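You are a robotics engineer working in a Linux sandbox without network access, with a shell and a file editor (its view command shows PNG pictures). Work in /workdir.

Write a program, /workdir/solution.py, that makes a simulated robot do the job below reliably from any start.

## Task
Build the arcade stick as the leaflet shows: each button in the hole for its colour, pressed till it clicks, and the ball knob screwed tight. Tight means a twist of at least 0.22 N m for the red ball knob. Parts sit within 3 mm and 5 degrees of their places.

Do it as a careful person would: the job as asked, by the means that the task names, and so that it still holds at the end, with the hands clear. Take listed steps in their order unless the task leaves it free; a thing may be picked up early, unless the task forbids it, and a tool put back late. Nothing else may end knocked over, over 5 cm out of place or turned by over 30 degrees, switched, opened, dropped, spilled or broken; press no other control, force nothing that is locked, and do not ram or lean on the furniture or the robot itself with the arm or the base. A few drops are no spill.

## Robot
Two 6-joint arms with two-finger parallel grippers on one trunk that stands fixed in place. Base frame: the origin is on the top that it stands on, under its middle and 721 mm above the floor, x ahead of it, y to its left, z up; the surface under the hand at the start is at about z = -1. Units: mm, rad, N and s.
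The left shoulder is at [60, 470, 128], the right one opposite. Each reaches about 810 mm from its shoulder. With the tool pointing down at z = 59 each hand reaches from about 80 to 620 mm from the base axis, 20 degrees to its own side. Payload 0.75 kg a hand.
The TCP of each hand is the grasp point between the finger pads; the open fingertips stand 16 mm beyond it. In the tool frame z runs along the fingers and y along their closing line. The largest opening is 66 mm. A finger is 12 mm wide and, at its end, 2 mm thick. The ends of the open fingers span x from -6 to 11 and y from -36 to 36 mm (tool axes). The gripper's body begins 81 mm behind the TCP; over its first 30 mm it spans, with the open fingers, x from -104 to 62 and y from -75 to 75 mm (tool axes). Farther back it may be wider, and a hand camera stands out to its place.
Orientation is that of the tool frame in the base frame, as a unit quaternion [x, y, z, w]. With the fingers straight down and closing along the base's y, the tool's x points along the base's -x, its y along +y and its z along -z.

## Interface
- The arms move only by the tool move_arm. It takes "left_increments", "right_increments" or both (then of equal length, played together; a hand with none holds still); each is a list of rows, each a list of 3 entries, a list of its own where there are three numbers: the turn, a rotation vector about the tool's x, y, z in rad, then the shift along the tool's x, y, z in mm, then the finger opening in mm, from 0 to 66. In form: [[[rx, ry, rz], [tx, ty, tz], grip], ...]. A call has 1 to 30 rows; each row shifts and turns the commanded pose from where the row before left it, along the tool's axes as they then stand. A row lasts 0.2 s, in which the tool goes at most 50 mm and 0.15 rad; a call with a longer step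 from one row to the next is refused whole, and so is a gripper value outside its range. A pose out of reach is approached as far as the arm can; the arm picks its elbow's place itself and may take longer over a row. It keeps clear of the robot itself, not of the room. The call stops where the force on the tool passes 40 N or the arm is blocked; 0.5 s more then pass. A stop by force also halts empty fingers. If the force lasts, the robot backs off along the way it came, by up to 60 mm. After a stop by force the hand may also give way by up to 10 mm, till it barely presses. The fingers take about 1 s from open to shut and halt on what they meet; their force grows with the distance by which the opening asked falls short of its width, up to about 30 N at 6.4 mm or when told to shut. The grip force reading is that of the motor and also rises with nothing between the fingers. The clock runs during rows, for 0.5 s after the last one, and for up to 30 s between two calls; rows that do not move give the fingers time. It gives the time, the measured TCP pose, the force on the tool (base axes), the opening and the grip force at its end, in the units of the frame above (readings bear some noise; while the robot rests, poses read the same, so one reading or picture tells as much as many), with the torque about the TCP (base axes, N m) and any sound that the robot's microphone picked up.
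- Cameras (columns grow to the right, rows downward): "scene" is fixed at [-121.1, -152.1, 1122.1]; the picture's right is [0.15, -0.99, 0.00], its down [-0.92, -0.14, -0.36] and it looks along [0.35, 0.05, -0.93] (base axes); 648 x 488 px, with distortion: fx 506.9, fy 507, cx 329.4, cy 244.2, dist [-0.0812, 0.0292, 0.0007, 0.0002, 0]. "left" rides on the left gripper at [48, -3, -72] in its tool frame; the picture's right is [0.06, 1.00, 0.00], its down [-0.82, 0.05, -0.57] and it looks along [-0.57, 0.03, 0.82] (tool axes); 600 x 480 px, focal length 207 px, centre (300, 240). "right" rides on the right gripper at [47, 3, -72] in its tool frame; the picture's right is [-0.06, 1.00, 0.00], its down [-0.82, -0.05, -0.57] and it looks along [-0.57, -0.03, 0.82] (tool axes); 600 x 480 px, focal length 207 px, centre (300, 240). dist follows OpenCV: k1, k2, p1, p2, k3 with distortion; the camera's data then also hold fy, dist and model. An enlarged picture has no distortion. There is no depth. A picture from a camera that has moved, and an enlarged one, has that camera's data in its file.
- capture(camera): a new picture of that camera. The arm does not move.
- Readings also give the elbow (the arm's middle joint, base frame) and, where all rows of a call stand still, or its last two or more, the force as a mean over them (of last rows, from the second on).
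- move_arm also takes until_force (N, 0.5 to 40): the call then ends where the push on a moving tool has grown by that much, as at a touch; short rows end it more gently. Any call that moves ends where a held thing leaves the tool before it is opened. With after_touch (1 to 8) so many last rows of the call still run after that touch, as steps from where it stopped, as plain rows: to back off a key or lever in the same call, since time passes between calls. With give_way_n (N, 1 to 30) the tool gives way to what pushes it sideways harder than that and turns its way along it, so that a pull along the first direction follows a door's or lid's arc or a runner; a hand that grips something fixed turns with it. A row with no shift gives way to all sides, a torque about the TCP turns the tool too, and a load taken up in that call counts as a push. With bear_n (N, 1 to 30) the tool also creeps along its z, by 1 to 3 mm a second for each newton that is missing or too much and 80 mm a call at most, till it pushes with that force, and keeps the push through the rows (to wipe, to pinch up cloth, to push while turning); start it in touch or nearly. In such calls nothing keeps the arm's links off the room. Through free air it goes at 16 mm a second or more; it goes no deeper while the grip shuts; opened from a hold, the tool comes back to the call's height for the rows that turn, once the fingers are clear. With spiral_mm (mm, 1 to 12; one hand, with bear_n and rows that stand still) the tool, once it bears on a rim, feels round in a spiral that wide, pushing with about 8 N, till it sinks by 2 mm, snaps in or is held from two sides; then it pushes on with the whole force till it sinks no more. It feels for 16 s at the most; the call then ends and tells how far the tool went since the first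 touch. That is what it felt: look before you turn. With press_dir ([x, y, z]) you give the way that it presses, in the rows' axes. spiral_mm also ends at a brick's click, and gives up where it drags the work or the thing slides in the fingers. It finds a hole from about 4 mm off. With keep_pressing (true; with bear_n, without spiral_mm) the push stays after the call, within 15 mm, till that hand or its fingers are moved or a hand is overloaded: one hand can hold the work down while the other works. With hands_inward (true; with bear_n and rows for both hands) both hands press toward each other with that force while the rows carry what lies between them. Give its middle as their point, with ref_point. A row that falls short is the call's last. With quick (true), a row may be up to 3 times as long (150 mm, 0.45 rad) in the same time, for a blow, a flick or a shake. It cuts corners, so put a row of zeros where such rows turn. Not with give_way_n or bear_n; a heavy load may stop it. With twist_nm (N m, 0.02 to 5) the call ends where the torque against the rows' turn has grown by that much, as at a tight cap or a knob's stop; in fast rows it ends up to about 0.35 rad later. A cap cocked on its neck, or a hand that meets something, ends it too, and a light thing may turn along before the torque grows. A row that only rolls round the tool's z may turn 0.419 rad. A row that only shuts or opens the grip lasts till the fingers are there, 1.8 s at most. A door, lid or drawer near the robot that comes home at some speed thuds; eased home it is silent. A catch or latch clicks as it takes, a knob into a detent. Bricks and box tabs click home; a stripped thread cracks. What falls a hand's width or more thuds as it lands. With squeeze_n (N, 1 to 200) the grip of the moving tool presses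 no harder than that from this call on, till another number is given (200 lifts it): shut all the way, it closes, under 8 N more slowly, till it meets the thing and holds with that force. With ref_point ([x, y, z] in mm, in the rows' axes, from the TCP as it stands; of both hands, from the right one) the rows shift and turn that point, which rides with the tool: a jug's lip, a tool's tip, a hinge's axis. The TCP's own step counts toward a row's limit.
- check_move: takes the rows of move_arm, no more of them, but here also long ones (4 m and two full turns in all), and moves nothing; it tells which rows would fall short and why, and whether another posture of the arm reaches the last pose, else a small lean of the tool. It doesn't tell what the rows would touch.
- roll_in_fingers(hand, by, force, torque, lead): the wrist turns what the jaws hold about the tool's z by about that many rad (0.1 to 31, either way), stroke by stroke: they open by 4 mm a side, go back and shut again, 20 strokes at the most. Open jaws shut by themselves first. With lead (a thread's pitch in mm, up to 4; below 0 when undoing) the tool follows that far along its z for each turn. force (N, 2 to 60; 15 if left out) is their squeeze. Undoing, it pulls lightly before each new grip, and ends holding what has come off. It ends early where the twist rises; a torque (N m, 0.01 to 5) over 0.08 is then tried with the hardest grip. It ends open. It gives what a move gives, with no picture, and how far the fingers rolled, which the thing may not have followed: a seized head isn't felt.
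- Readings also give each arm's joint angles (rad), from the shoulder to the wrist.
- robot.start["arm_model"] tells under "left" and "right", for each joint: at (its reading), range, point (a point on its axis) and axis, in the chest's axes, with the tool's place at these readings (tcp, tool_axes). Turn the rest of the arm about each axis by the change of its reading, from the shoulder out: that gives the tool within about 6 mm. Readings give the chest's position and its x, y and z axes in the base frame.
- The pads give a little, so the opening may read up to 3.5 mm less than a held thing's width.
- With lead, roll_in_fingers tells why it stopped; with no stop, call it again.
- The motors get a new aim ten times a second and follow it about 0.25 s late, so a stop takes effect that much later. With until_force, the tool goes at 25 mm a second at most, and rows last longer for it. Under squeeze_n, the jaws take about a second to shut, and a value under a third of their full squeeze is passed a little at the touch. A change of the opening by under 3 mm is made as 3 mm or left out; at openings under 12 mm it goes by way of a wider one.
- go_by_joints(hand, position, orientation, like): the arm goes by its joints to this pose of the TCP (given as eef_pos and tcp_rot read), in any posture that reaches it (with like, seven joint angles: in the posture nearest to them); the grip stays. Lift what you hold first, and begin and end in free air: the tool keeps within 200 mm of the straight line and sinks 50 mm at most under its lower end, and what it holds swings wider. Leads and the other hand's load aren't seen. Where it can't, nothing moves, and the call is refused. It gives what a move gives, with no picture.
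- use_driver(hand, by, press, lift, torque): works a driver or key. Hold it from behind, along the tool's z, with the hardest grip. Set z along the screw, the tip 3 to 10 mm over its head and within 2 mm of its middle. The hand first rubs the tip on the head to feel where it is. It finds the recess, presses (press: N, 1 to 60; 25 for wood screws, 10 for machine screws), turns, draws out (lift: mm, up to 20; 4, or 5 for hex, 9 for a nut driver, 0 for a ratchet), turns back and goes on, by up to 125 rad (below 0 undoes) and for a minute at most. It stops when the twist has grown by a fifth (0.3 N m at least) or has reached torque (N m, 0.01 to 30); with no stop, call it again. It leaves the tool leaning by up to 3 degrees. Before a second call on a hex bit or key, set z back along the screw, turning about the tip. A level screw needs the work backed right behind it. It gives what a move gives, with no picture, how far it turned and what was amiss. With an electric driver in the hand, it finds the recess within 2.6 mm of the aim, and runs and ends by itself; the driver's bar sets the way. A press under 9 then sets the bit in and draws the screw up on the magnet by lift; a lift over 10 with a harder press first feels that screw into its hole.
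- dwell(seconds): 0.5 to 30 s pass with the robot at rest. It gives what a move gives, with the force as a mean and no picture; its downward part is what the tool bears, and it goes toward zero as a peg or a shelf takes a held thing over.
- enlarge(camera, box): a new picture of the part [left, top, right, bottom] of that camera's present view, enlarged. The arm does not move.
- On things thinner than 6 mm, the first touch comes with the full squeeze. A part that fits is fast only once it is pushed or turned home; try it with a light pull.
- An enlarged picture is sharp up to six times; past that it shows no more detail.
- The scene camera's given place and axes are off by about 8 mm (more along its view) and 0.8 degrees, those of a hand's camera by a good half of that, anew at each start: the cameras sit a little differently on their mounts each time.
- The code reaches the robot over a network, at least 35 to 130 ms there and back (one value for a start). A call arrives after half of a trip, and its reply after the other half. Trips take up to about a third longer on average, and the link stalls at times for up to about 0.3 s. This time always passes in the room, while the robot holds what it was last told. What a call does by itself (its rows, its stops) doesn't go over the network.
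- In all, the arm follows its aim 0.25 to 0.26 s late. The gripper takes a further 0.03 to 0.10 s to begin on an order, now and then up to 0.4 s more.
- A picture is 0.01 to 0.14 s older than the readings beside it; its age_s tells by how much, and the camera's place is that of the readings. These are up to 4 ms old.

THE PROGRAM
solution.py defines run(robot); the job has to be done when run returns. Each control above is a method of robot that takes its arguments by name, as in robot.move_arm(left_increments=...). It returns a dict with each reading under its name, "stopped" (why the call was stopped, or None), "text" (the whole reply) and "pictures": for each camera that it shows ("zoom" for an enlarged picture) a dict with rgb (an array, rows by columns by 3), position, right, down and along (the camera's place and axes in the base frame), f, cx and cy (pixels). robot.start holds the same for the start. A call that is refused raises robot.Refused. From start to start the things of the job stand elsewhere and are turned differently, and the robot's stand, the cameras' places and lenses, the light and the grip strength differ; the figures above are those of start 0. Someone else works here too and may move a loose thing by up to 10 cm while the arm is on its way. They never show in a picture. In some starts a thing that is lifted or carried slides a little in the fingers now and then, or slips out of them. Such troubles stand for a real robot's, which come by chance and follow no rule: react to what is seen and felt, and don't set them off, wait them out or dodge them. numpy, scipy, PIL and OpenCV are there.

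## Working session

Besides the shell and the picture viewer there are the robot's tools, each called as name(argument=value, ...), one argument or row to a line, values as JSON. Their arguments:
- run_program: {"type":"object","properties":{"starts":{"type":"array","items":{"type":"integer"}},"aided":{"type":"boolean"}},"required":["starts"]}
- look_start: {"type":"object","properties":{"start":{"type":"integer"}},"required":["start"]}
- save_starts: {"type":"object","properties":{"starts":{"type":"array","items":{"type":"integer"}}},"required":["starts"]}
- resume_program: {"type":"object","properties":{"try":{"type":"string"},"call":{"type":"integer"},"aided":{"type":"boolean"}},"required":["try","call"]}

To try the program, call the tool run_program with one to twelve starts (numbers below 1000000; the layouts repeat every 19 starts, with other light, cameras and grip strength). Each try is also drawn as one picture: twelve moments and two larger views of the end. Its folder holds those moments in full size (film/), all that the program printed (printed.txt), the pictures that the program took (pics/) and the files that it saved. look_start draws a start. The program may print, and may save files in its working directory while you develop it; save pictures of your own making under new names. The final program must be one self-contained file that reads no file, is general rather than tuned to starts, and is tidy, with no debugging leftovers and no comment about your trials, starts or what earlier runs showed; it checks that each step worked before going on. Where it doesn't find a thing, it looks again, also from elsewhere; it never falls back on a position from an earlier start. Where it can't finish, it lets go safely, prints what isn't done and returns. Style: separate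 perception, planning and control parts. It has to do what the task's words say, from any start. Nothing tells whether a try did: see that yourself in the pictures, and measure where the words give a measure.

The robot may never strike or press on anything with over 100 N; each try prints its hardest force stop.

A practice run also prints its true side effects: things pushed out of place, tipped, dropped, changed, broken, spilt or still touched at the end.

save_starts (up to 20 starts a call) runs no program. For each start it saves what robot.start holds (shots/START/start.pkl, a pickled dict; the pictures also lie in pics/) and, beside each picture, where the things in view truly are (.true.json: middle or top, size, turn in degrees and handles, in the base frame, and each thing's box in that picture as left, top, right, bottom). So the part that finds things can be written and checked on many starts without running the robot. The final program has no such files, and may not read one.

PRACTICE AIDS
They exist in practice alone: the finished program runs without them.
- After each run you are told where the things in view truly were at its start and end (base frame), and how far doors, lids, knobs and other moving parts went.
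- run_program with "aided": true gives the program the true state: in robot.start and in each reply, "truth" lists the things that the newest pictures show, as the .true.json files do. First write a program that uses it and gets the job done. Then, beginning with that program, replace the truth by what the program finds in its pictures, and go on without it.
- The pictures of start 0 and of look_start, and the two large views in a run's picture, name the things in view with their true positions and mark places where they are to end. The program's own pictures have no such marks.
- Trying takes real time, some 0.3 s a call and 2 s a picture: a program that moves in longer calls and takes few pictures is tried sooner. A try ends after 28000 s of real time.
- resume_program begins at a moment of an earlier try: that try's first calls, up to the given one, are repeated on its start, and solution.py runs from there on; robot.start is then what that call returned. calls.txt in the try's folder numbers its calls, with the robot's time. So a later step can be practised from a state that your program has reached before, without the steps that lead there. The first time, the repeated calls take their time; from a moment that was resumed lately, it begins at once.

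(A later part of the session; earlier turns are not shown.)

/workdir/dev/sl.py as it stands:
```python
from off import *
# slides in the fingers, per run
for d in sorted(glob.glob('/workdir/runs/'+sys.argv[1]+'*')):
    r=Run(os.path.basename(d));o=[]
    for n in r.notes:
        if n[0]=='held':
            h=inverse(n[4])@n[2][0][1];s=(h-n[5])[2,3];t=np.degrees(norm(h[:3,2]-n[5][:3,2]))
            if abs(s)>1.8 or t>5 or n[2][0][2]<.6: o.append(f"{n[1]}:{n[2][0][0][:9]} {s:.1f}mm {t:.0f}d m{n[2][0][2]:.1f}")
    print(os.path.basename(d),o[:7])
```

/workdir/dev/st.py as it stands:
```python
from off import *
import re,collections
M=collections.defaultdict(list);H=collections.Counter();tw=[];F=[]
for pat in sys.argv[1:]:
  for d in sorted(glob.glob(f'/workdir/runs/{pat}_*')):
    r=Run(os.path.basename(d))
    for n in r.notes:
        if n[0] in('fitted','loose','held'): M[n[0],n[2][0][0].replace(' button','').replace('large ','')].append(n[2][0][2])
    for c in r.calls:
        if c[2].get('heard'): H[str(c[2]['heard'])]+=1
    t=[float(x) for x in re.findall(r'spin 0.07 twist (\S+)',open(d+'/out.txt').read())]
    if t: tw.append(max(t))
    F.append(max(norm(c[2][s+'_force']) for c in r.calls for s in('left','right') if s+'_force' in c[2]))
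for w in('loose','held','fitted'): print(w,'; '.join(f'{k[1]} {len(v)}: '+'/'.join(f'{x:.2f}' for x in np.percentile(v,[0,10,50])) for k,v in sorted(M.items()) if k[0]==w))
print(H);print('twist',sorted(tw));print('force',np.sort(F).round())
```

run_program(
  starts=[100,101,102,103,104,105,106,107,108,109,110,111],
  aided=true,
)

```text
start 100: the program ran to its end; ended at 1017 s after 862 calls; force stops 0; side effects: none; picture: runs/034_start100/film.png
truly, at the start (base frame, mm): arcade stick case middle [309.0, -46.0, 39.0], turned -62.0 degrees; wrist rest middle [343.0, 284.0, 9.0], turned -82.0 degrees; dust washer middle [275.0, 224.0, 10.0], turned -82.0 degrees; shaft sleeve middle [268.0, 280.0, 16.0], turned -82.0 degrees; small white button middle [181.0, 239.0, 17.0], turned -82.0 degrees; small black button middle [169.0, 335.0, 17.0], turned -82.0 degrees; small black button middle [188.0, 191.0, 17.0], turned -82.0 degrees; small white button middle [175.0, 287.0, 17.0], turned -82.0 degrees; large red button middle [394.0, -395.0, 17.0], turned -76.0 degrees; large yellow button middle [291.0, -295.0, 17.0], turned -76.0 degrees; large blue button middle [452.0, -318.0, 17.0], turned -76.0 degrees; large green button middle [321.0, -414.0, 17.0], turned -76.0 degrees; large blue button middle [364.0, -277.0, 17.0], turned -76.0 degrees; large green button middle [437.0, -258.0, 17.0], turned -76.0 degrees; large red button middle [306.0, -354.0, 17.0], turned -76.0 degrees; large yellow button middle [379.0, -336.0, 17.0], turned -76.0 degrees
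truly, at the end (base frame, mm): arcade stick case middle [309.0, -46.0, 39.0], turned -62.0 degrees; wrist rest middle [262.0, -121.0, 49.0], turned -62.0 degrees; dust washer middle [266.0, 36.0, 43.0], turned -69.0 degrees; shaft sleeve middle [266.0, 37.0, 60.0], turned -78.0 degrees; small white button middle [370.0, -1.0, 38.0], turned -48.0 degrees; small black button middle [407.0, -72.0, 38.0], turned -94.0 degrees; small black button middle [388.0, -36.0, 38.0], turned -77.0 degrees; small white button middle [426.0, -108.0, 38.0], turned -88.0 degrees; large red button middle [324.0, -113.0, 38.0], turned -156.0 degrees; large yellow button middle [343.0, -55.0, 38.0], turned -160.0 degrees; large blue button middle [274.0, -44.0, 38.0], turned -123.0 degrees; large green button middle [304.0, -76.0, 38.0], turned -152.0 degrees; large blue button middle [363.0, -93.0, 38.0], turned -176.0 degrees; large green button middle [377.0, -133.0, 38.0], turned -179.0 degrees; large red button middle [313.0, -23.0, 38.0], turned -103.0 degrees; large yellow button middle [338.0, -154.0, 38.0], turned -161.0 degrees
wrist rest: it is not where it was seen
The arcade stick is built.
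calls 863 sim 1017.4 real 1243 cpu 43

start 101: the program ran to its end; ended at 898 s after 789 calls; force stops 0; side effects: none; picture: runs/034_start101/film.png
truly, at the start (base frame, mm): arcade stick case middle [261.0, 31.0, 36.0], turned -114.0 degrees; wrist rest middle [396.0, 338.0, 6.0], turned -98.0 degrees; dust washer middle [318.0, 301.0, 7.0], turned -98.0 degrees; shaft sleeve middle [326.0, 353.0, 13.0], turned -98.0 degrees; small white button middle [237.0, 338.0, 15.0], turned -98.0 degrees; small black button middle [250.0, 429.0, 15.0], turned -98.0 degrees; small black button middle [230.0, 293.0, 15.0], turned -98.0 degrees; small white button middle [244.0, 384.0, 15.0], turned -98.0 degrees; large red button middle [172.0, -293.0, 15.0], turned -100.0 degrees; large yellow button middle [121.0, -166.0, 15.0], turned -100.0 degrees; large blue button middle [254.0, -249.0, 15.0], turned -100.0 degrees; large green button middle [100.0, -280.0, 15.0], turned -100.0 degrees; large blue button middle [193.0, -179.0, 15.0], turned -100.0 degrees; large green button middle [265.0, -192.0, 15.0], turned -100.0 degrees; large red button middle [111.0, -223.0, 15.0], turned -100.0 degrees; large yellow button middle [183.0, -236.0, 15.0], turned -100.0 degrees
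truly, at the end (base frame, mm): arcade stick case middle [261.0, 31.0, 36.0], turned -114.0 degrees; wrist rest middle [177.0, 21.0, 45.0], turned -113.0 degrees; dust washer middle [296.0, 112.0, 39.0], turned -60.0 degrees; shaft sleeve middle [296.0, 112.0, 55.0], turned -74.0 degrees; small white button middle [331.0, 14.0, 34.0], turned -123.0 degrees; small black button middle [300.0, -57.0, 34.0], turned -94.0 degrees; small black button middle [315.0, -21.0, 34.0], turned -91.0 degrees; small white button middle [285.0, -92.0, 34.0], turned -173.0 degrees; large red button middle [220.0, -20.0, 34.0], turned -68.0 degrees; large yellow button middle [275.0, 0.0, 34.0], turned -124.0 degrees; large blue button middle [242.0, 59.0, 34.0], turned -39.0 degrees; large green button middle [236.0, 17.0, 34.0], turned -80.0 degrees; large blue button middle [259.0, -37.0, 34.0], turned -110.0 degrees; large green button middle [238.0, -71.0, 34.0], turned -107.0 degrees; large red button middle [280.0, 42.0, 34.0], turned -124.0 degrees; large yellow button middle [199.0, -54.0, 34.0], turned -82.0 degrees
large yellow button: it is not where it was seen
The arcade stick is built.
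calls 790 sim 898.2 real 1168 cpu 36

start 102: the program ran to its end; ended at 982 s after 814 calls; force stops 0; side effects: none; picture: runs/034_start102/film.png
truly, at the start (base frame, mm): arcade stick case middle [298.0, 32.0, 42.0], turned -71.0 degrees; wrist rest middle [383.0, 313.0, 13.0], turned -85.0 degrees; dust washer middle [315.0, 259.0, 14.0], turned -85.0 degrees; shaft sleeve middle [311.0, 312.0, 20.0], turned -85.0 degrees; small white button middle [227.0, 276.0, 21.0], turned -85.0 degrees; small black button middle [219.0, 368.0, 21.0], turned -85.0 degrees; small black button middle [231.0, 230.0, 21.0], turned -85.0 degrees; small white button middle [223.0, 322.0, 21.0], turned -85.0 degrees; large red button middle [334.0, -351.0, 21.0], turned -85.0 degrees; large yellow button middle [249.0, -244.0, 21.0], turned -85.0 degrees; large blue button middle [405.0, -287.0, 21.0], turned -85.0 degrees; large green button middle [259.0, -358.0, 21.0], turned -85.0 degrees; large blue button middle [324.0, -237.0, 21.0], turned -85.0 degrees; large green button middle [400.0, -230.0, 21.0], turned -85.0 degrees; large red button middle [254.0, -301.0, 21.0], turned -85.0 degrees; large yellow button middle [329.0, -294.0, 21.0], turned -85.0 degrees
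truly, at the end (base frame, mm): arcade stick case middle [376.0, -21.0, 42.0], turned -70.0 degrees; wrist rest middle [323.0, -87.0, 51.0], turned -70.0 degrees; dust washer middle [345.0, 61.0, 46.0], turned -81.0 degrees; shaft sleeve middle [346.0, 61.0, 62.0], turned -72.0 degrees; small white button middle [438.0, 14.0, 41.0], turned -58.0 degrees; small black button middle [465.0, -58.0, 41.0], turned -105.0 degrees; small black button middle [452.0, -22.0, 41.0], turned -81.0 degrees; small white button middle [478.0, -94.0, 41.0], turned -70.0 degrees; large red button middle [381.0, -87.0, 41.0], turned 173.0 degrees; large yellow button middle [407.0, -34.0, 41.0], turned -56.0 degrees; large blue button middle [343.0, -15.0, 41.0], turned -102.0 degrees; large green button middle [367.0, -49.0, 41.0], turned -172.0 degrees; large blue button middle [421.0, -72.0, 41.0], turned -78.0 degrees; large green button middle [429.0, -112.0, 41.0], turned -46.0 degrees; large red button middle [382.0, 0.0, 41.0], turned -119.0 degrees; large yellow button middle [390.0, -126.0, 41.0], turned -91.0 degrees
The arcade stick is built.
calls 815 sim 981.8 real 1213 cpu 39

start 103: the program ran to its end; ended at 994 s after 867 calls; force stops 0; side effects: none; picture: runs/034_start103/film.png
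truly, at the start (base frame, mm): arcade stick case middle [330.0, -7.0, 35.0], turned -78.0 degrees; wrist rest middle [381.0, 260.0, 6.0], turned -86.0 degrees; dust washer middle [315.0, 208.0, 7.0], turned -86.0 degrees; shaft sleeve middle [311.0, 260.0, 13.0], turned -86.0 degrees; small white button middle [229.0, 226.0, 14.0], turned -86.0 degrees; small black button middle [222.0, 316.0, 14.0], turned -86.0 degrees; small black button middle [232.0, 182.0, 14.0], turned -86.0 degrees; small white button middle [226.0, 271.0, 14.0], turned -86.0 degrees; large red button middle [383.0, -403.0, 15.0], turned -79.0 degrees; large yellow button middle [292.0, -295.0, 15.0], turned -79.0 degrees; large blue button middle [440.0, -330.0, 15.0], turned -79.0 degrees; large green button middle [315.0, -415.0, 15.0], turned -79.0 degrees; large blue button middle [361.0, -283.0, 15.0], turned -79.0 degrees; large green button middle [429.0, -270.0, 15.0], turned -79.0 degrees; large red button middle [304.0, -355.0, 15.0], turned -79.0 degrees; large yellow button middle [372.0, -343.0, 15.0], turned -79.0 degrees
truly, at the end (base frame, mm): arcade stick case middle [329.0, -6.0, 35.0], turned -78.0 degrees; wrist rest middle [269.0, -62.0, 44.0], turned -78.0 degrees; dust washer middle [311.0, 78.0, 38.0], turned -90.0 degrees; shaft sleeve middle [312.0, 78.0, 54.0], turned -80.0 degrees; small white button middle [395.0, 19.0, 33.0], turned -4.0 degrees; small black button middle [410.0, -54.0, 33.0], turned -80.0 degrees; small black button middle [403.0, -17.0, 33.0], turned -116.0 degrees; small white button middle [418.0, -91.0, 33.0], turned -86.0 degrees; large red button middle [339.0, 13.0, 33.0], turned -153.0 degrees; large yellow button middle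 [358.0, -23.0, 33.0], turned -50.0 degrees; large blue button middle [298.0, 4.0, 33.0], turned -151.0 degrees; large green button middle [317.0, -32.0, 33.0], turned 5.0 degrees; large blue button middle [366.0, -62.0, 33.0], turned -45.0 degrees; large green button middle [369.0, -101.0, 33.0], turned -47.0 degrees; large red button middle [326.0, -70.0, 33.0], turned 179.0 degrees; large yellow button middle [328.0, -110.0, 33.0], turned -91.0 degrees
The arcade stick is built.
calls 868 sim 994.0 real 1292 cpu 35

start 104: the program ran to its end; ended at 918 s after 794 calls; force stops 0; side effects: none; picture: runs/034_start104/film.png
truly, at the start (base frame, mm): arcade stick case middle [293.0, 20.0, 41.0], turned -94.0 degrees; wrist rest middle [377.0, 325.0, 12.0], turned -84.0 degrees; dust washer middle [309.0, 269.0, 12.0], turned -84.0 degrees; shaft sleeve middle [304.0, 323.0, 18.0], turned -84.0 degrees; small white button middle [219.0, 285.0, 20.0], turned -84.0 degrees; small black button middle [210.0, 378.0, 20.0], turned -84.0 degrees; small black button middle [224.0, 239.0, 20.0], turned -84.0 degrees; small white button middle [215.0, 332.0, 20.0], turned -84.0 degrees; large red button middle [310.0, -342.0, 20.0], turned -87.0 degrees; large yellow button middle [222.0, -219.0, 20.0], turned -87.0 degrees; large blue button middle [386.0, -273.0, 20.0], turned -87.0 degrees; large green button middle [230.0, -347.0, 20.0], turned -87.0 degrees; large blue button middle [302.0, -214.0, 20.0], turned -87.0 degrees; large green button middle [382.0, -209.0, 20.0], turned -87.0 degrees; large red button middle [226.0, -283.0, 20.0], turned -87.0 degrees; large yellow button middle [306.0, -278.0, 20.0], turned -87.0 degrees
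truly, at the end (base frame, mm): arcade stick case middle [293.0, 20.0, 41.0], turned -94.0 degrees; wrist rest middle [216.0, -18.0, 50.0], turned -94.0 degrees; dust washer middle [299.0, 110.0, 45.0], turned -22.0 degrees; shaft sleeve middle [299.0, 110.0, 61.0], turned -72.0 degrees; small white button middle [366.0, 27.0, 40.0], turned -81.0 degrees; small black button middle [361.0, -50.0, 40.0], turned -117.0 degrees; small black button middle [363.0, -12.0, 40.0], turned -68.0 degrees; small white button middle [358.0, -89.0, 40.0], turned -108.0 degrees; large red button middle [271.0, -43.0, 40.0], turned -20.0 degrees; large yellow button middle [317.0, -5.0, 40.0], turned -47.0 degrees; large blue button middle [265.0, 40.0, 40.0], turned -10.0 degrees; large green button middle [274.0, -2.0, 40.0], turned -16.0 degrees; large blue button middle [314.0, -45.0, 40.0], turned -77.0 degrees; large red button middle [308.0, 37.0, 40.0], turned -101.0 degrees; large yellow button middle [263.0, -83.0, 40.0], turned -112.0 degrees; red ball knob middle [299.0, 110.0, 92.0], turned 131.0 degrees
The arcade stick is built.
calls 795 sim 918.0 real 1138 cpu 38

start 105: the program ran to its end; ended at 923 s after 747 calls; force stops 0; side effects: none; picture: runs/034_start105/film.png
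truly, at the start (base frame, mm): arcade stick case middle [338.0, 29.0, 42.0], turned -57.0 degrees; wrist rest middle [384.0, 337.0, 11.0], turned -81.0 degrees; dust washer middle [318.0, 275.0, 12.0], turned -81.0 degrees; shaft sleeve middle [309.0, 330.0, 19.0], turned -81.0 degrees; small white button middle [225.0, 286.0, 20.0], turned -81.0 degrees; small black button middle [210.0, 381.0, 20.0], turned -81.0 degrees; small black button middle [233.0, 239.0, 20.0], turned -81.0 degrees; small white button middle [217.0, 334.0, 20.0], turned -81.0 degrees; large red button middle [384.0, -336.0, 20.0], turned -81.0 degrees; large yellow button middle [295.0, -221.0, 20.0], turned -81.0 degrees; large blue button middle [442.0, -262.0, 20.0], turned -81.0 degrees; large green button middle [315.0, -347.0, 20.0], turned -81.0 degrees; large blue button middle [363.0, -210.0, 20.0], turned -81.0 degrees; large green button middle [432.0, -198.0, 20.0], turned -81.0 degrees; large red button middle [305.0, -284.0, 20.0], turned -81.0 degrees; large yellow button middle [374.0, -273.0, 20.0], turned -81.0 degrees
truly, at the end (base frame, mm): arcade stick case middle [338.0, 29.0, 42.0], turned -57.0 degrees; wrist rest middle [298.0, -50.0, 51.0], turned -57.0 degrees; dust washer middle [289.0, 107.0, 45.0], turned -72.0 degrees; shaft sleeve middle [289.0, 107.0, 62.0], turned -72.0 degrees; small white button middle [394.0, 79.0, 40.0], turned -42.0 degrees; small black button middle [437.0, 12.0, 40.0], turned -121.0 degrees; small black button middle [416.0, 46.0, 40.0], turned -41.0 degrees; small white button middle [459.0, -22.0, 40.0], turned -67.0 degrees; large red button middle [359.0, -36.0, 40.0], turned -166.0 degrees; large yellow button middle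 [373.0, 23.0, 40.0], turned -180.0 degrees; large blue button middle [303.0, 28.0, 40.0], turned -113.0 degrees; large green button middle [336.0, -1.0, 40.0], turned -157.0 degrees; large blue button middle [396.0, -12.0, 40.0], turned -174.0 degrees; large green button middle [413.0, -51.0, 40.0], turned -37.0 degrees; large red button middle [340.0, 52.0, 40.0], turned -105.0 degrees; large yellow button middle [376.0, -74.0, 40.0], turned -170.0 degrees
wrist rest: it is not where it was seen
The arcade stick is built.
calls 748 sim 923.1 real 1139 cpu 36

start 106: the program ran to its end; ended at 855 s after 693 calls; force stops 0; side effects: none; picture: runs/034_start106/film.png
truly, at the start (base frame, mm): arcade stick case middle [224.0, 53.0, 41.0], turned -89.0 degrees; wrist rest middle [395.0, 309.0, 11.0], turned -110.0 degrees; dust washer middle [309.0, 287.0, 12.0], turned -110.0 degrees; shaft sleeve middle [327.0, 338.0, 18.0], turned -110.0 degrees; small white button middle [235.0, 341.0, 19.0], turned -110.0 degrees; small black button middle [267.0, 429.0, 19.0], turned -110.0 degrees; small black button middle [219.0, 297.0, 19.0], turned -110.0 degrees; small white button middle [251.0, 385.0, 19.0], turned -110.0 degrees; large red button middle [133.0, -290.0, 19.0], turned -103.0 degrees; large yellow button middle [91.0, -156.0, 19.0], turned -103.0 degrees; large blue button middle [215.0, -248.0, 19.0], turned -103.0 degrees; large green button middle [64.0, -274.0, 19.0], turned -103.0 degrees; large blue button middle [160.0, -173.0, 19.0], turned -103.0 degrees; large green button middle [229.0, -189.0, 19.0], turned -103.0 degrees; large red button middle [77.0, -215.0, 19.0], turned -103.0 degrees; large yellow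 button middle [146.0, -231.0, 19.0], turned -103.0 degrees
truly, at the end (base frame, mm): arcade stick case middle [224.0, 53.0, 41.0], turned -89.0 degrees; wrist rest middle [150.0, 7.0, 50.0], turned -88.0 degrees; dust washer middle [221.0, 143.0, 44.0], turned -48.0 degrees; shaft sleeve middle [221.0, 143.0, 61.0], turned -106.0 degrees; small white button middle [296.0, 67.0, 39.0], turned -103.0 degrees; small black button middle [297.0, 28.0, 39.0], turned -95.0 degrees; small black button middle [298.0, -11.0, 39.0], turned -51.0 degrees; small white button middle [299.0, -50.0, 39.0], turned -131.0 degrees; large red button middle [208.0, -12.0, 39.0], turned -50.0 degrees; large yellow button middle [203.0, -53.0, 39.0], turned -105.0 degrees; large blue button middle [194.0, 70.0, 39.0], turned 178.0 degrees; large green button middle [207.0, 30.0, 39.0], turned -57.0 degrees; large blue button middle [251.0, -10.0, 39.0], turned -98.0 degrees; large green button middle [246.0, -52.0, 39.0], turned -57.0 degrees; large red button middle [237.0, 71.0, 39.0], turned 173.0 degrees; large yellow button middle [250.0, 31.0, 39.0], turned -95.0 degrees
small black button: it is not where it was seen
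The arcade stick is built.
calls 694 sim 854.6 real 1056 cpu 38

start 107: the program ran to its end; ended at 900 s after 767 calls; force stops 0; side effects: none; picture: runs/034_start107/film.png
truly, at the start (base frame, mm): arcade stick case middle [280.0, -25.0, 40.0], turned -80.0 degrees; wrist rest middle [397.0, 300.0, 10.0], turned -89.0 degrees; dust washer middle [325.0, 251.0, 11.0], turned -89.0 degrees; shaft sleeve middle [324.0, 304.0, 17.0], turned -89.0 degrees; small white button middle [238.0, 275.0, 19.0], turned -89.0 degrees; small black button middle [236.0, 367.0, 19.0], turned -89.0 degrees; small black button middle [239.0, 228.0, 19.0], turned -89.0 degrees; small white button middle [237.0, 321.0, 19.0], turned -89.0 degrees; large red button middle [312.0, -360.0, 19.0], turned -90.0 degrees; large yellow button middle [242.0, -246.0, 19.0], turned -90.0 degrees; large blue button middle [382.0, -303.0, 19.0], turned -90.0 degrees; large green button middle [242.0, -360.0, 19.0], turned -90.0 degrees; large blue button middle [312.0, -246.0, 19.0], turned -90.0 degrees; large green button middle [382.0, -246.0, 19.0], turned -90.0 degrees; large red button middle [242.0, -303.0, 19.0], turned -90.0 degrees; large yellow button middle [312.0, -303.0, 19.0], turned -90.0 degrees
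truly, at the end (base frame, mm): arcade stick case middle [280.0, -25.0, 40.0], turned -80.0 degrees; wrist rest middle [215.0, -80.0, 49.0], turned -80.0 degrees; dust washer middle [265.0, 63.0, 43.0], turned -101.0 degrees; shaft sleeve middle [265.0, 63.0, 60.0], turned -86.0 degrees; small white button middle [349.0, -2.0, 38.0], turned -70.0 degrees; small black button middle [361.0, -78.0, 38.0], turned -120.0 degrees; small black button middle [355.0, -40.0, 38.0], turned -53.0 degrees; small white button middle [368.0, -116.0, 38.0], turned -96.0 degrees; large red button middle [273.0, -91.0, 38.0], turned -12.0 degrees; large yellow button middle [309.0, -44.0, 38.0], turned -70.0 degrees; large blue button middle [248.0, -13.0, 38.0], turned -150.0 degrees; large green button middle [267.0, -51.0, 38.0], turned -6.0 degrees; large blue button middle [315.0, -84.0, 38.0], turned -71.0 degrees; large green button middle [316.0, -125.0, 38.0], turned -63.0 degrees; large red button middle [290.0, -6.0, 38.0], turned -142.0 degrees; large yellow button middle [274.0, -132.0, 38.0], turned -109.0 degrees
large blue button: it is not where it was seen
The arcade stick is built.
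calls 768 sim 900.1 real 1128 cpu 37

start 108: the program ran to its end; ended at 915 s after 740 calls; force stops 0; side effects: none; picture: runs/034_start108/film.png
truly, at the start (base frame, mm): arcade stick case middle [287.0, -3.0, 35.0], turned -87.0 degrees; wrist rest middle [354.0, 302.0, 7.0], turned -90.0 degrees; dust washer middle [284.0, 255.0, 8.0], turned -90.0 degrees; shaft sleeve middle [284.0, 306.0, 14.0], turned -90.0 degrees; small white button middle [200.0, 278.0, 15.0], turned -90.0 degrees; small black button middle [200.0, 367.0, 15.0], turned -90.0 degrees; small black button middle [201.0, 233.0, 15.0], turned -90.0 degrees; small white button middle [200.0, 323.0, 15.0], turned -90.0 degrees; large red button middle [329.0, -350.0, 15.0], turned -86.0 degrees; large yellow button middle [241.0, -243.0, 15.0], turned -86.0 degrees; large blue button middle [404.0, -287.0, 15.0], turned -86.0 degrees; large green button middle [250.0, -356.0, 15.0], turned -86.0 degrees; large blue button middle [320.0, -237.0, 15.0], turned -86.0 degrees; large green button middle [399.0, -231.0, 15.0], turned -86.0 degrees; large red button middle [246.0, -299.0, 15.0], turned -86.0 degrees; large yellow button middle [325.0, -293.0, 15.0], turned -86.0 degrees
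truly, at the end (base frame, mm): arcade stick case middle [287.0, -3.0, 35.0], turned -87.0 degrees; wrist rest middle [219.0, -49.0, 44.0], turned -87.0 degrees; dust washer middle [282.0, 82.0, 39.0], turned -104.0 degrees; shaft sleeve middle [282.0, 83.0, 54.0], turned -78.0 degrees; small white button middle [355.0, 12.0, 34.0], turned -80.0 degrees; small black button middle [359.0, -62.0, 34.0], turned -91.0 degrees; small black button middle [357.0, -25.0, 34.0], turned -60.0 degrees; small white button middle [361.0, -99.0, 34.0], turned -118.0 degrees; large red button middle [274.0, -65.0, 34.0], turned -16.0 degrees; large yellow button middle [270.0, -105.0, 34.0], turned -108.0 degrees; large blue button middle [258.0, 12.0, 34.0], turned -104.0 degrees; large green button middle [272.0, -26.0, 34.0], turned -12.0 degrees; large blue button middle [315.0, -63.0, 34.0], turned -60.0 degrees; large green button middle [311.0, -102.0, 34.0], turned -66.0 degrees; large red button middle [299.0, 14.0, 34.0], turned -65.0 degrees; large yellow button middle [312.0, -24.0, 34.0], turned -70.0 degrees
large yellow button: it is not where it was seen
The arcade stick is built.
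calls 741 sim 914.7 real 1144 cpu 36

start 109: the program ran to its end; ended at 922 s after 787 calls; force stops 0; side effects: none; picture: runs/034_start109/film.png
truly, at the start (base frame, mm): arcade stick case middle [348.0, -17.0, 43.0], turned -80.0 degrees; wrist rest middle [375.0, 304.0, 11.0], turned -77.0 degrees; dust washer middle [309.0, 235.0, 12.0], turned -77.0 degrees; shaft sleeve middle [296.0, 292.0, 18.0], turned -77.0 degrees; small white button middle [211.0, 241.0, 20.0], turned -77.0 degrees; small black button middle [188.0, 340.0, 20.0], turned -77.0 degrees; small black button middle [222.0, 192.0, 20.0], turned -77.0 degrees; small white button middle [200.0, 290.0, 20.0], turned -77.0 degrees; large red button middle [388.0, -394.0, 20.0], turned -83.0 degrees; large yellow button middle [295.0, -283.0, 20.0], turned -83.0 degrees; large blue button middle [460.0, -325.0, 20.0], turned -83.0 degrees; large green button middle [309.0, -403.0, 20.0], turned -83.0 degrees; large blue button middle [374.0, -274.0, 20.0], turned -83.0 degrees; large green button middle [453.0, -265.0, 20.0], turned -83.0 degrees; large red button middle [302.0, -343.0, 20.0], turned -83.0 degrees; large yellow button middle [381.0, -334.0, 20.0], turned -83.0 degrees
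truly, at the end (base frame, mm): arcade stick case middle [348.0, -17.0, 43.0], turned -80.0 degrees; wrist rest middle [277.0, -78.0, 53.0], turned -79.0 degrees; dust washer middle [330.0, 78.0, 46.0], turned -80.0 degrees; shaft sleeve middle [331.0, 78.0, 64.0], turned -58.0 degrees; small white button middle [422.0, 9.0, 41.0], turned -30.0 degrees; small black button middle [437.0, -74.0, 41.0], turned -83.0 degrees; small black button middle [430.0, -32.0, 41.0], turned -32.0 degrees; small white button middle [445.0, -115.0, 41.0], turned -78.0 degrees; large red button middle [341.0, -89.0, 41.0], turned -2.0 degrees; large yellow button middle [379.0, -37.0, 41.0], turned -14.0 degrees; large blue button middle [313.0, -4.0, 41.0], turned -141.0 degrees; large green button middle [333.0, -45.0, 41.0], turned -149.0 degrees; large blue button middle [387.0, -81.0, 41.0], turned -76.0 degrees; large green button middle [389.0, -126.0, 41.0], turned -82.0 degrees; large red button middle [359.0, 4.0, 41.0], turned -119.0 degrees; large yellow button middle [343.0, -134.0, 41.0], turned -104.0 degrees
large yellow button: it is not where it was seen
The arcade stick is built.
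calls 788 sim 922.2 real 1147 cpu 38

start 110: the program ran to its end; ended at 829 s after 715 calls; force stops 0; side effects: none; picture: runs/034_start110/film.png
truly, at the start (base frame, mm): arcade stick case middle [257.0, -11.0, 37.0], turned -92.0 degrees; wrist rest middle [347.0, 291.0, 8.0], turned -83.0 degrees; dust washer middle [284.0, 236.0, 9.0], turned -83.0 degrees; shaft sleeve middle [277.0, 287.0, 15.0], turned -83.0 degrees; small white button middle [198.0, 249.0, 16.0], turned -83.0 degrees; small black button middle [187.0, 337.0, 16.0], turned -83.0 degrees; small black button middle [204.0, 205.0, 16.0], turned -83.0 degrees; small white button middle [192.0, 293.0, 16.0], turned -83.0 degrees; large red button middle [314.0, -380.0, 17.0], turned -83.0 degrees; large yellow button middle [227.0, -268.0, 17.0], turned -83.0 degrees; large blue button middle [380.0, -311.0, 17.0], turned -83.0 degrees; large green button middle [241.0, -389.0, 17.0], turned -83.0 degrees; large blue button middle [300.0, -260.0, 17.0], turned -83.0 degrees; large green button middle [373.0, -251.0, 17.0], turned -83.0 degrees; large red button middle [234.0, -329.0, 17.0], turned -83.0 degrees; large yellow button middle [307.0, -320.0, 17.0], turned -83.0 degrees
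truly, at the end (base frame, mm): arcade stick case middle [257.0, -11.0, 37.0], turned -92.0 degrees; wrist rest middle [185.0, -50.0, 45.0], turned -92.0 degrees; dust washer middle [261.0, 74.0, 40.0], turned -101.0 degrees; shaft sleeve middle [260.0, 74.0, 56.0], turned -80.0 degrees; small white button middle [326.0, -3.0, 35.0], turned -78.0 degrees; small black button middle [323.0, -77.0, 35.0], turned -96.0 degrees; small black button middle [324.0, -40.0, 35.0], turned -54.0 degrees; small white button middle [322.0, -114.0, 35.0], turned -105.0 degrees; large red button middle [238.0, -72.0, 35.0], turned -24.0 degrees; large yellow button middle [280.0, -34.0, 35.0], turned -82.0 degrees; large blue button middle [230.0, 7.0, 35.0], turned -106.0 degrees; large green button middle [239.0, -33.0, 35.0], turned 12.0 degrees; large blue button middle [279.0, -73.0, 35.0], turned -62.0 degrees; large green button middle [272.0, -112.0, 35.0], turned -69.0 degrees; large red button middle [271.0, 5.0, 35.0], turned -64.0 degrees; large yellow button middle [231.0, -110.0, 35.0], turned -109.0 degrees
large blue button: the fingers did not close on it
The arcade stick is built.
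calls 716 sim 828.7 real 1012 cpu 37

start 111: the program ran to its end; ended at 936 s after 780 calls; force stops 0; side effects: none; picture: runs/034_start111/film.png
truly, at the start (base frame, mm): arcade stick case middle [274.0, -11.0, 38.0], turned -64.0 degrees; wrist rest middle [289.0, 339.0, 10.0], turned -55.0 degrees; dust washer middle [259.0, 260.0, 11.0], turned -55.0 degrees; shaft sleeve middle [229.0, 302.0, 16.0], turned -55.0 degrees; small white button middle [175.0, 231.0, 18.0], turned -55.0 degrees; small black button middle [123.0, 305.0, 18.0], turned -55.0 degrees; small black button middle [201.0, 194.0, 18.0], turned -55.0 degrees; small white button middle [149.0, 268.0, 18.0], turned -55.0 degrees; large red button middle [360.0, -358.0, 19.0], turned -76.0 degrees; large yellow button middle [258.0, -258.0, 19.0], turned -76.0 degrees; large blue button middle [417.0, -281.0, 19.0], turned -76.0 degrees; large green button middle [288.0, -376.0, 19.0], turned -76.0 degrees; large blue button middle [330.0, -240.0, 19.0], turned -76.0 degrees; large green button middle [402.0, -222.0, 19.0], turned -76.0 degrees; large red button middle [273.0, -317.0, 19.0], turned -76.0 degrees; large yellow button middle [345.0, -299.0, 19.0], turned -76.0 degrees
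truly, at the end (base frame, mm): arcade stick case middle [274.0, -11.0, 38.0], turned -64.0 degrees; wrist rest middle [229.0, -81.0, 47.0], turned -64.0 degrees; dust washer middle [236.0, 67.0, 42.0], turned -37.0 degrees; shaft sleeve middle [237.0, 66.0, 58.0], turned -22.0 degrees; small white button middle [381.0, -71.0, 37.0], turned -56.0 degrees; small black button middle [365.0, -38.0, 37.0], turned -10.0 degrees; small black button middle [348.0, -4.0, 37.0], turned -70.0 degrees; small white button middle [332.0, 30.0, 37.0], turned -15.0 degrees; large red button middle [287.0, -74.0, 37.0], turned -167.0 degrees; large yellow button middle [306.0, -20.0, 37.0], turned -38.0 degrees; large blue button middle [242.0, -8.0, 37.0], turned -138.0 degrees; large green button middle [269.0, -39.0, 37.0], turned -153.0 degrees; large blue button middle [324.0, -56.0, 37.0], turned -30.0 degrees; large green button middle [336.0, -94.0, 37.0], turned -36.0 degrees; large red button middle [279.0, 10.0, 37.0], turned -137.0 degrees; large yellow button middle [299.0, -112.0, 37.0], turned -71.0 degrees
small black button: it is not where it was seen
The arcade stick is built.
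calls 781 sim 936.3 real 1163 cpu 40
```

```bash
cd /workdir/dev && python3 st.py 034; grep -c SETBACK ../runs/034_*/out.txt; grep -h -E 'SETBACK|STOPPED' ../runs/034_*/out.txt | cut -c1-150
```

```text
loose ball knob 20: 0.56/0.56/1.00; blue 26: 0.00/0.85/0.96; dust washer 12: 0.92/0.93/0.95; green 24: 0.81/0.90/0.97; red 24: 0.85/0.91/0.98; shaft sleeve 12: 1.00/1.00/1.00; small black 42: 0.00/0.23/0.90; small white 36: 0.96/0.98/1.00; wrist rest 14: 0.48/0.64/0.90; yellow 27: 0.00/0.58/1.00
held ball knob 44: 0.78/0.87/0.96; blue 48: 0.80/0.96/0.99; dust washer 24: 0.92/0.99/1.00; green 48: 0.73/0.87/0.98; red 49: 0.91/0.96/0.98; shaft sleeve 24: 0.91/0.95/1.00; small black 71: 0.79/0.89/0.96; small white 72: 0.55/0.79/0.91; wrist rest 25: 0.75/0.80/0.94; yellow 48: 0.35/0.76/0.94
fitted ball knob 128: 0.97/1.00/1.00; dust washer 12: 0.76/0.77/0.85; shaft sleeve 12: 0.88/0.98/1.00; wrist rest 12: 0.67/0.67/0.76
Counter({'snap': 144})
twist [0.42, 0.42, 0.43, 0.45, 0.46, 0.47, 0.49, 0.49, 0.49, 0.5, 0.5, 0.69]
force [20. 22. 22. 23. 24. 24. 26. 27. 28. 29. 30. 30.]
../runs/034_start100/out.txt:1
../runs/034_start101/out.txt:1
../runs/034_start102/out.txt:0
../runs/034_start103/out.txt:0
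../runs/034_start104/out.txt:0
../runs/034_start105/out.txt:1
../runs/034_start106/out.txt:1
../runs/034_start107/out.txt:1
../runs/034_start108/out.txt:1
../runs/034_start109/out.txt:1
../runs/034_start110/out.txt:1
../runs/034_start111/out.txt:1
[ 568  651.8] SETBACK it is not where it was seen
[ 280  319.9] SETBACK it is not where it was seen
[ 516  620.9] SETBACK it is not where it was seen
[  87  113.6] SETBACK it is not where it was seen
[ 327  381.2] SETBACK it is not where it was seen
[ 272  341.6] SETBACK it is not where it was seen
[ 503  572.7] SETBACK it is not where it was seen
[ 366  418.7] SETBACK the fingers did not close on it
[ 129  163.6] SETBACK it is not where it was seen
```

```bash
cd /workdir/dev; rm -rf src_034; cp -r src src_034; cp lib.py good_034.py; for p in "100 560 580" "105 508 528" "110 355 378"; do set -- $p; echo "-- $1"; W=260 ./lg 034_start$1 $2 $3 'loose|SETB|parts|take|insp|STEP|open'; done
```

```text
-- 100
564 === STEP 12 wrist rest ck 564
564 take left [342.9,287.4,-6.4] heading -83.6 lean 0.35
568 loose 568 0.48 d [-3.5,-6.1,3.4] over board -3.4
568 SETBACK it is not where it was seen
570 open 44.4 44.4 0.0  
571 open 51.4 51.3 0.1  
573 parts 573 [('dust washer',274,228,2,1.0),('shaft sleeve',267,284,1,1.0),('ball knob',258,340,-1,1.0),('wrist rest',344,258,-1,0.77)]
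573 take left [344.4,258.5,-0.7] heading -82.5 lean 0.35
576 loose 576 0.82 d [-1.1,-1.3,-1.4] over board -2.4
-- 105
512 === STEP 12 wrist rest ck 512
512 take left [381.8,336.2,3.7] heading -80.6 lean 0.2
516 loose 516 0.56 d [3.1,12.7,-0.7] over board 0.2
516 SETBACK it is not where it was seen
518 open 44.0 43.9 0.1  
519 open 50.9 50.9 0.1  
521 parts 521 [('dust washer',318,272,4,1.0),('shaft sleeve',308,328,3,1.0),('ball knob',299,382,2,1.0),('wrist rest',384,357,4,0.65)]
521 take left [383.6,357.1,4] heading -80.8 lean 0.2
524 loose 524 0.88 d [-1.3,9.4,-0.8] over board 0.4
-- 110
356 === STEP 8 large blue button ck 356
356 take right [382.7,-314.1,0.2] heading 65.8 lean 0.0
359 loose 359 0.91 d [-0.3,-0.2,0.8] over board -0.5
366 open 0.0 0.0 25.6  
366 SETBACK the fingers did not close on it
368 open 0.0 0.0 25.3  
369 open 7.0 6.1 0.1  
371 parts 371 [('dust washer',291,233,2,1.0),('shaft sleeve',284,284,1,1.0),('ball knob',279,334,-1,1.0),('green',242,-392,1,1.0),('red',314,-384,-5,0.96),('yellow',309,-323,2,0.96),('blue',373,-376,1,0.95),('wrist rest',355,287,0,0.69)]
371 take right [373.5,-375.7,0.7] heading 66.7 lean 0.0
374 loose 374 0.88 d [-0.1,0.2,0] over board -0.8
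```

```bash
cd /workdir/dev && grep -E 'inspected' ../runs/034_*/out.txt | cut -c1-260; python3 sl.py 034 | head -30
```

```text
../runs/034_start100/out.txt:[ 712  815.6] inspected [706, 708, 710, 712] [('ball knob', 320.0, 93.0, 42.0, 1.0, 'tilt0.00?'), ('ball knob', 324.0, 93.0, 42.0, 0.56)] ('TRUE', 'shaft sleeve', [-58.0, -56.0, 2.0], 0.0)
../runs/034_start104/out.txt:[ 651  730.4] inspected [649, 651] [('ball knob', 237.0, 136.0, 44.0, 1.0, 'tilt0.00?'), ('ball knob', 237.0, 136.0, 43.0, 0.7)] ('TRUE', 'shaft sleeve', [62.0, -26.0, 3.0], 0.0)
../runs/034_start106/out.txt:[  96  129.3] inspected [94, 96] [('small black', 162.0, 185.0, 0.0, 0.5, 'tilt1.84?'), ('small black', 191.0, 185.0, 7.0, 0.26, 'tilt1.89')] ('TRUE', 'arcade stick case', [48.0, -128.0, 39.0], 0.0)
../runs/034_start111/out.txt:[ 140  185.6] inspected [136, 138, 140] [('small black', 135.0, 85.0, 24.0, 0.6, 'tilt2.47?'), ('small black', 135.0, 62.0, 9.0, 0.22, 'tilt1.41')] ('TRUE', 'arcade stick case', [128.0, -84.0, 26.0], 0.0)
034_start100 []
034_start101 []
034_start102 ['262:small whi 0.7mm 0d m0.6', '337:large yel 0.0mm 0d m0.3', '550:large yel -0.2mm 0d m0.4']
034_start103 ['124:small bla -1.1mm 8d m0.9', '423:large blu 3.7mm 0d m1.0', '583:wrist res 2.4mm 1d m0.8']
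034_start104 ['631:ball knob -5.3mm 0d m0.9']
034_start105 []
034_start106 ['379:large gre 4.4mm 0d m1.0']
034_start107 []
034_start108 []
034_start109 []
034_start110 []
034_start111 ['552:wrist res 2.6mm 0d m0.9']
```

```bash
cd /workdir/dev && W=200 ./lg 034_start100 668 750 | grep -v -E 'down [0-9].* F \[-?[0-9],-?[0-9],-?[0-4]\]' | cut -c1-200; echo; W=200 ./lg 034_start104 620 680 | grep -v -E 'down [0-9].* F \[-?[0-9],-?[0-9],-?[0-4]\]'; cat sh.py
```

```text
669 move l [259,337,55] err [-0.3,0.2,-1.5] F [0,-1,3]  
670 loose 670 1.0 d [-0.2,-2.4,-0.1] over board -2.0
676 open 0.0 33.4 12.2  
677 move l [262,333,58] err [2.2,-1.3,2.2] F [1,-0,-5]  
678 held 678 1.0 waist [3.2,0,7.6] tilt [-0.2,0.2] open 33.4
679 move l [270,39,127] err [2.5,1.5,-3.1] F [-3,7,-2] foot [2.5,1.6,62.4] 
680 held 680 0.87 waist [3.1,0,8.1] tilt [-0.2,0.2] open 33.4
681 case 681 (382,298,[-0.1,-0.4,-0.5,-1.3,1.9,-0.2])
684 move l [267,36,126] err [0.2,-0.9,-1.8] F [-0,-1,-4] foot [0.1,-0.7,61.2] 
687 move l [268,35,126] err [1.1,-2.2,-1.9] F [1,-3,-2] foot [1.2,-2.1,61.2] 
690 move l [267,37,125] err [0.8,0.3,-3] F [-0,-1,-3] foot [0.7,0.3,60] 
693 down 5.1 err [-1.5,1.5,-0.6] F [1,-2,15] foot [-1.5,1.5,45] 
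694 held 694 0.87 waist [3.5,-0.1,7.2] tilt [-0.2,0.2] open 33.4
694 set down [319.5,93.8,41.5] (-45.4,0.0)
695 move l [321,91,83] err [-0.9,-0.8,-1.1] F [0,-1,2]  
696 held 696 0.98 waist [3.9,0.1,6.2] tilt [-0.2,0.2] open 32.9
700 down 5.6 err [0.4,-0.3,1.1] F [-0,0,8]  
701 down 1.1 err [0.7,-0.9,1.1] F [1,-0,9]  
702 relax F [-3.4,5.2,-0.6]  
703 open 42.4 43.0 0.0  
704 move l [326,87,99] err [1.1,-0.4,0.6] F [-1,-0,-3]  
705 move l [401,97,177] err [0.5,0.2,-0.6] F [-9,8,-4]  
707 move l [335,177,173] err [0.6,0,-0.3] F [5,-4,1]  
709 move l [236,113,174] err [-1.2,-0.3,0.1] F [2,-6,1]  
711 move l [285,21,176] err [0.8,0.4,-1.4] F [-4,10,-3] tip [21.1,-18.5,118] 
712 inspected [706,708,710,712] [('ball knob',320,93,42,1,'tilt0.00?'),('ball knob',324,93,42,0.56)] ('TRUE','shaft sleeve',[-58,-56,2],0.0)
713 move l [295,204,227] err [1.5,-0.9,-0.1] F [4,-5,3]  
714 parts 714 [('ball knob',323,92,40,0.94)]
715 move l [294,335,226] err [0.4,0.4,-0.3] F [5,-3,2]  
716 parts 716 [('ball knob',323,92,40,0.94)]
716 take left [322.6,92.5,40.3] heading -105.2 lean 0.0
718 move l [321,90,94] err [-1.1,1,-2.9] F [-0,1,2]  
719 loose 719 0.97 d [-0.3,-0.6,0] over board 39.4
725 open 0.0 32.9 11.7  
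726 move l [322,89,97] err [0.7,0.2,0.4] F [-1,0,-4]  
727 held 727 0.94 waist [3.3,0,5.8] tilt [-0.1,0.2] open 32.9
728 move l [268,36,127] err [1.7,-0.6,-0.7] F [-4,7,-2] foot [1.7,-0.5,64.8] 
729 held 729 0.9 waist [3.1,-0,6.3] tilt [-0.1,0.2] open 32.9
730 case 730 (367,286,[-0.2,0.3,-0.2,-0.7,1.7,-0.2])
735 held 735 0.83 waist [3.1,0,6] tilt [-0.1,0.2] open 32.9
736 relax F [0.2,-2.5,0.9] tip [-0.5,0.3,46.7] 
737 open 42.4 43.0 0.1 tip [-0,0.4,46.7] 
738 move l [268,37,136] err [0.5,-0.1,-0.5] F [-0,-1,-4] tip [0.5,0.2,78.2] 
739 move l [267,37,130] err [0.3,-0.4,-3.3] F [1,-2,2] tip [-0,0.2,72.1] 
740 case 740 (434,334,[0.2,-0.2,-0,-0.6,1.7,-1.2])
741 fitted 741 1.0 [0.4,0.1,5.4,-0,0,0]
742 spin -2.46 twist -0.01 F [-1,1,1] 49.9 tip [0.6,-6.3,69.5] 
748 open 0.0 31.3 11.8 tip [-1.4,-4.5,39.7] 
749 press 7 False F [-0.4,-1,8] tip [-1.5,-4.5,37.5] 
750 spin 4.0 twist 0.06 F [0,-1,4] 30.4 tip [3.7,2.3,35.4] 

622 move l [304,374,43] err [0.3,-0.1,-0.8] F [-1,-0,-4]  
627 open 0.0 32.0 12.9  
628 move l [302,375,61] err [-0.9,0.7,0.2] F [1,-0,-5]  
629 held 629 1.0 waist [3.4,0,6.7] tilt [0,-0.1] open 32.0
630 move l [308,107,129] err [-0.6,-1,0.9] F [-3,6,-2] foot [-0.6,-1,64.8] 
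631 held 631 0.9 waist [3,0,1.4] tilt [0,-0.1] open 29.4
632 case 632 (229,208,[-0.3,-0,0.3,0.2,0.4,0.2])
637 down 7.4 err [-0.1,0.3,-0.3] F [0,0,12] foot [-0.1,0.3,43.6] 
638 held 638 0.96 waist [3,0.1,0.7] tilt [0,-0.1] open 29.4
638 set down [237.5,136.7,43.2] (-22,0.0)
639 move l [242,137,79] err [1.5,1,0.8] F [1,-1,2]  
640 held 640 0.99 waist [3,0,0.7] tilt [0,-0.1] open 29.4
644 down 5.3 err [-0.2,-0.7,1.7] F [-0,-1,15]  
645 relax F [-1.2,0.5,-1.6]  
646 open 41.2 41.0 0.0  
647 move l [242,135,91] err [1.5,-0.1,-0.5] F [-2,0,-4]  
648 move l [264,218,175] err [1,0.4,-0.5] F [4,-4,1]  
650 move l [157,169,175] err [-0.6,1.2,-0.1] F [1,-5,2]  
651 inspected [649,651] [('ball knob',237,136,44,1,'tilt0.00?'),('ball knob',237,136,43,0.7)] ('TRUE','shaft sleeve',[62,-26,3],0.0)
651 take left [237.1,136,42.7] heading -52.1 lean 0.0
653 move l [239,133,100] err [0.1,-0.8,1.1] F [0,-1,2]  
654 loose 654 1.0 d [-0.2,-0.5,-0.2] over board 38.3
662 open 0.0 31.7 13.7  
663 move l [240,133,97] err [1.1,-0.2,-2.1] F [0,1,-4]  
664 held 664 0.98 waist [3,0,6.7] tilt [0.1,-0.2] open 31.7
665 move l [308,109,126] err [-0.1,0.9,-2.1] F [-4,5,-2] foot [-0,0.9,61.8] 
666 held 666 0.88 waist [3,0.1,6.8] tilt [0.1,-0.2] open 31.7
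667 case 667 (236,207,[-0.2,-0.2,-0.3,-0.3,0.7,-0.9])
672 held 672 1.0 waist [2.9,0.1,6.7] tilt [0.1,-0.2] open 32.0
673 relax F [-0.1,-2.1,-1.8] tip [-0.6,0.9,45.8] 
674 open 41.2 41.9 0.1 tip [-0.1,1.3,45.8] 
675 move l [308,110,135] err [-0.6,0.5,-2] F [-1,0,-4] tip [-0.7,1.8,75.8] 
676 move l [309,108,132] err [0.6,-0.3,-1.1] F [1,-1,2] tip [0.3,0.2,72.8] 
677 case 677 (272,235,[-0.1,0.1,-0.1,-0.2,0.9,0.9])
678 fitted 678 1.0 [0.3,0.1,4.9,-0,0,0]
679 spin -2.44 twist -0.02 F [1,-1,2] 47.7 tip [1.5,-7,72.5] 
680 move l [307,110,122] err [0.5,-0.8,-1.6] F [4,-6,1] tip [0.1,-4.5,62.9] 
from off import *
# sh.py RUN ids...  : draws logged fits
ims=[]
for a in sys.argv[1:]:
    if a.startswith('r'): r=Run(a[1:]+'*');continue
    i=int(a);v=r.view(i);ns=[n for n in r.notes if isinstance(n[1],int) and n[1]==i];its=[];lab=''
    for n in ns[-1:]:
        K={s.kind.name:s.kind for s in leaflet(n[3])}
        if n[0]=='case': its=[(CaseShape(n[3],leaflet(n[3])[:min(n[4],12)]),n[2])]
        else: its=[(K[k].shape,p) for k,p,m in n[2]];lab=str([round(float(m),2) for k,p,m in n[2]])
    ims.append(draw(v,its,label=lab))
tile(ims,3 if len(ims)>4 or len(ims)==3 else 2,.7 if len(ims)>4 or len(ims)==3 else 1)
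```

```bash
cd /workdir/dev && python3 sh.py r034_start100 706 708 710 712 r034_start104 649 651; W=200 ./lg 034_start100 679 694
```

```text
679 move l [270,39,127] err [2.5,1.5,-3.1] F [-3,7,-2] foot [2.5,1.6,62.4] 
680 held 680 0.87 waist [3.1,0,8.1] tilt [-0.2,0.2] open 33.4
681 case 681 (382,298,[-0.1,-0.4,-0.5,-1.3,1.9,-0.2])
682 down 7.1 err [-2,2.7,6.5] F [0,-2,2] foot [-2,2.7,54.6] 
683 down 6.5 err [-1.4,0.8,-1.1] F [-0,-1,2] foot [-1.4,0.8,47] 
684 move l [267,36,126] err [0.2,-0.9,-1.8] F [-0,-1,-4] foot [0.1,-0.7,61.2] 
685 down 6.6 err [0.8,-2,7.8] F [-0,-1,3] foot [0.8,-2,55.8] 
686 down 7.8 err [0.3,-1,0.1] F [-0,-1,2] foot [0.3,-1,48.1] 
687 move l [268,35,126] err [1.1,-2.2,-1.9] F [1,-3,-2] foot [1.2,-2.1,61.2] 
688 down 6.6 err [0.5,-1.3,7.4] F [0,-1,2] foot [0.5,-1.3,55.4] 
689 down 7.4 err [-0.7,0.7,-0.8] F [0,-2,2] foot [-0.7,0.7,47.3] 
690 move l [267,37,125] err [0.8,0.3,-3] F [-0,-1,-3] foot [0.7,0.3,60] 
691 down 6.0 err [-0.6,2.9,5] F [0,-1,2] foot [-0.6,2.9,53] 
692 down 5.0 err [-1.3,3.2,-1.9] F [0,-2,2] foot [-1.3,3.2,46.1] 
693 down 5.1 err [-1.5,1.5,-0.6] F [1,-2,15] foot [-1.5,1.5,45] 
694 held 694 0.87 waist [3.5,-0.1,7.2] tilt [-0.2,0.2] open 33.4
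694 set down [319.5,93.8,41.5] (-45.4,0.0)
```

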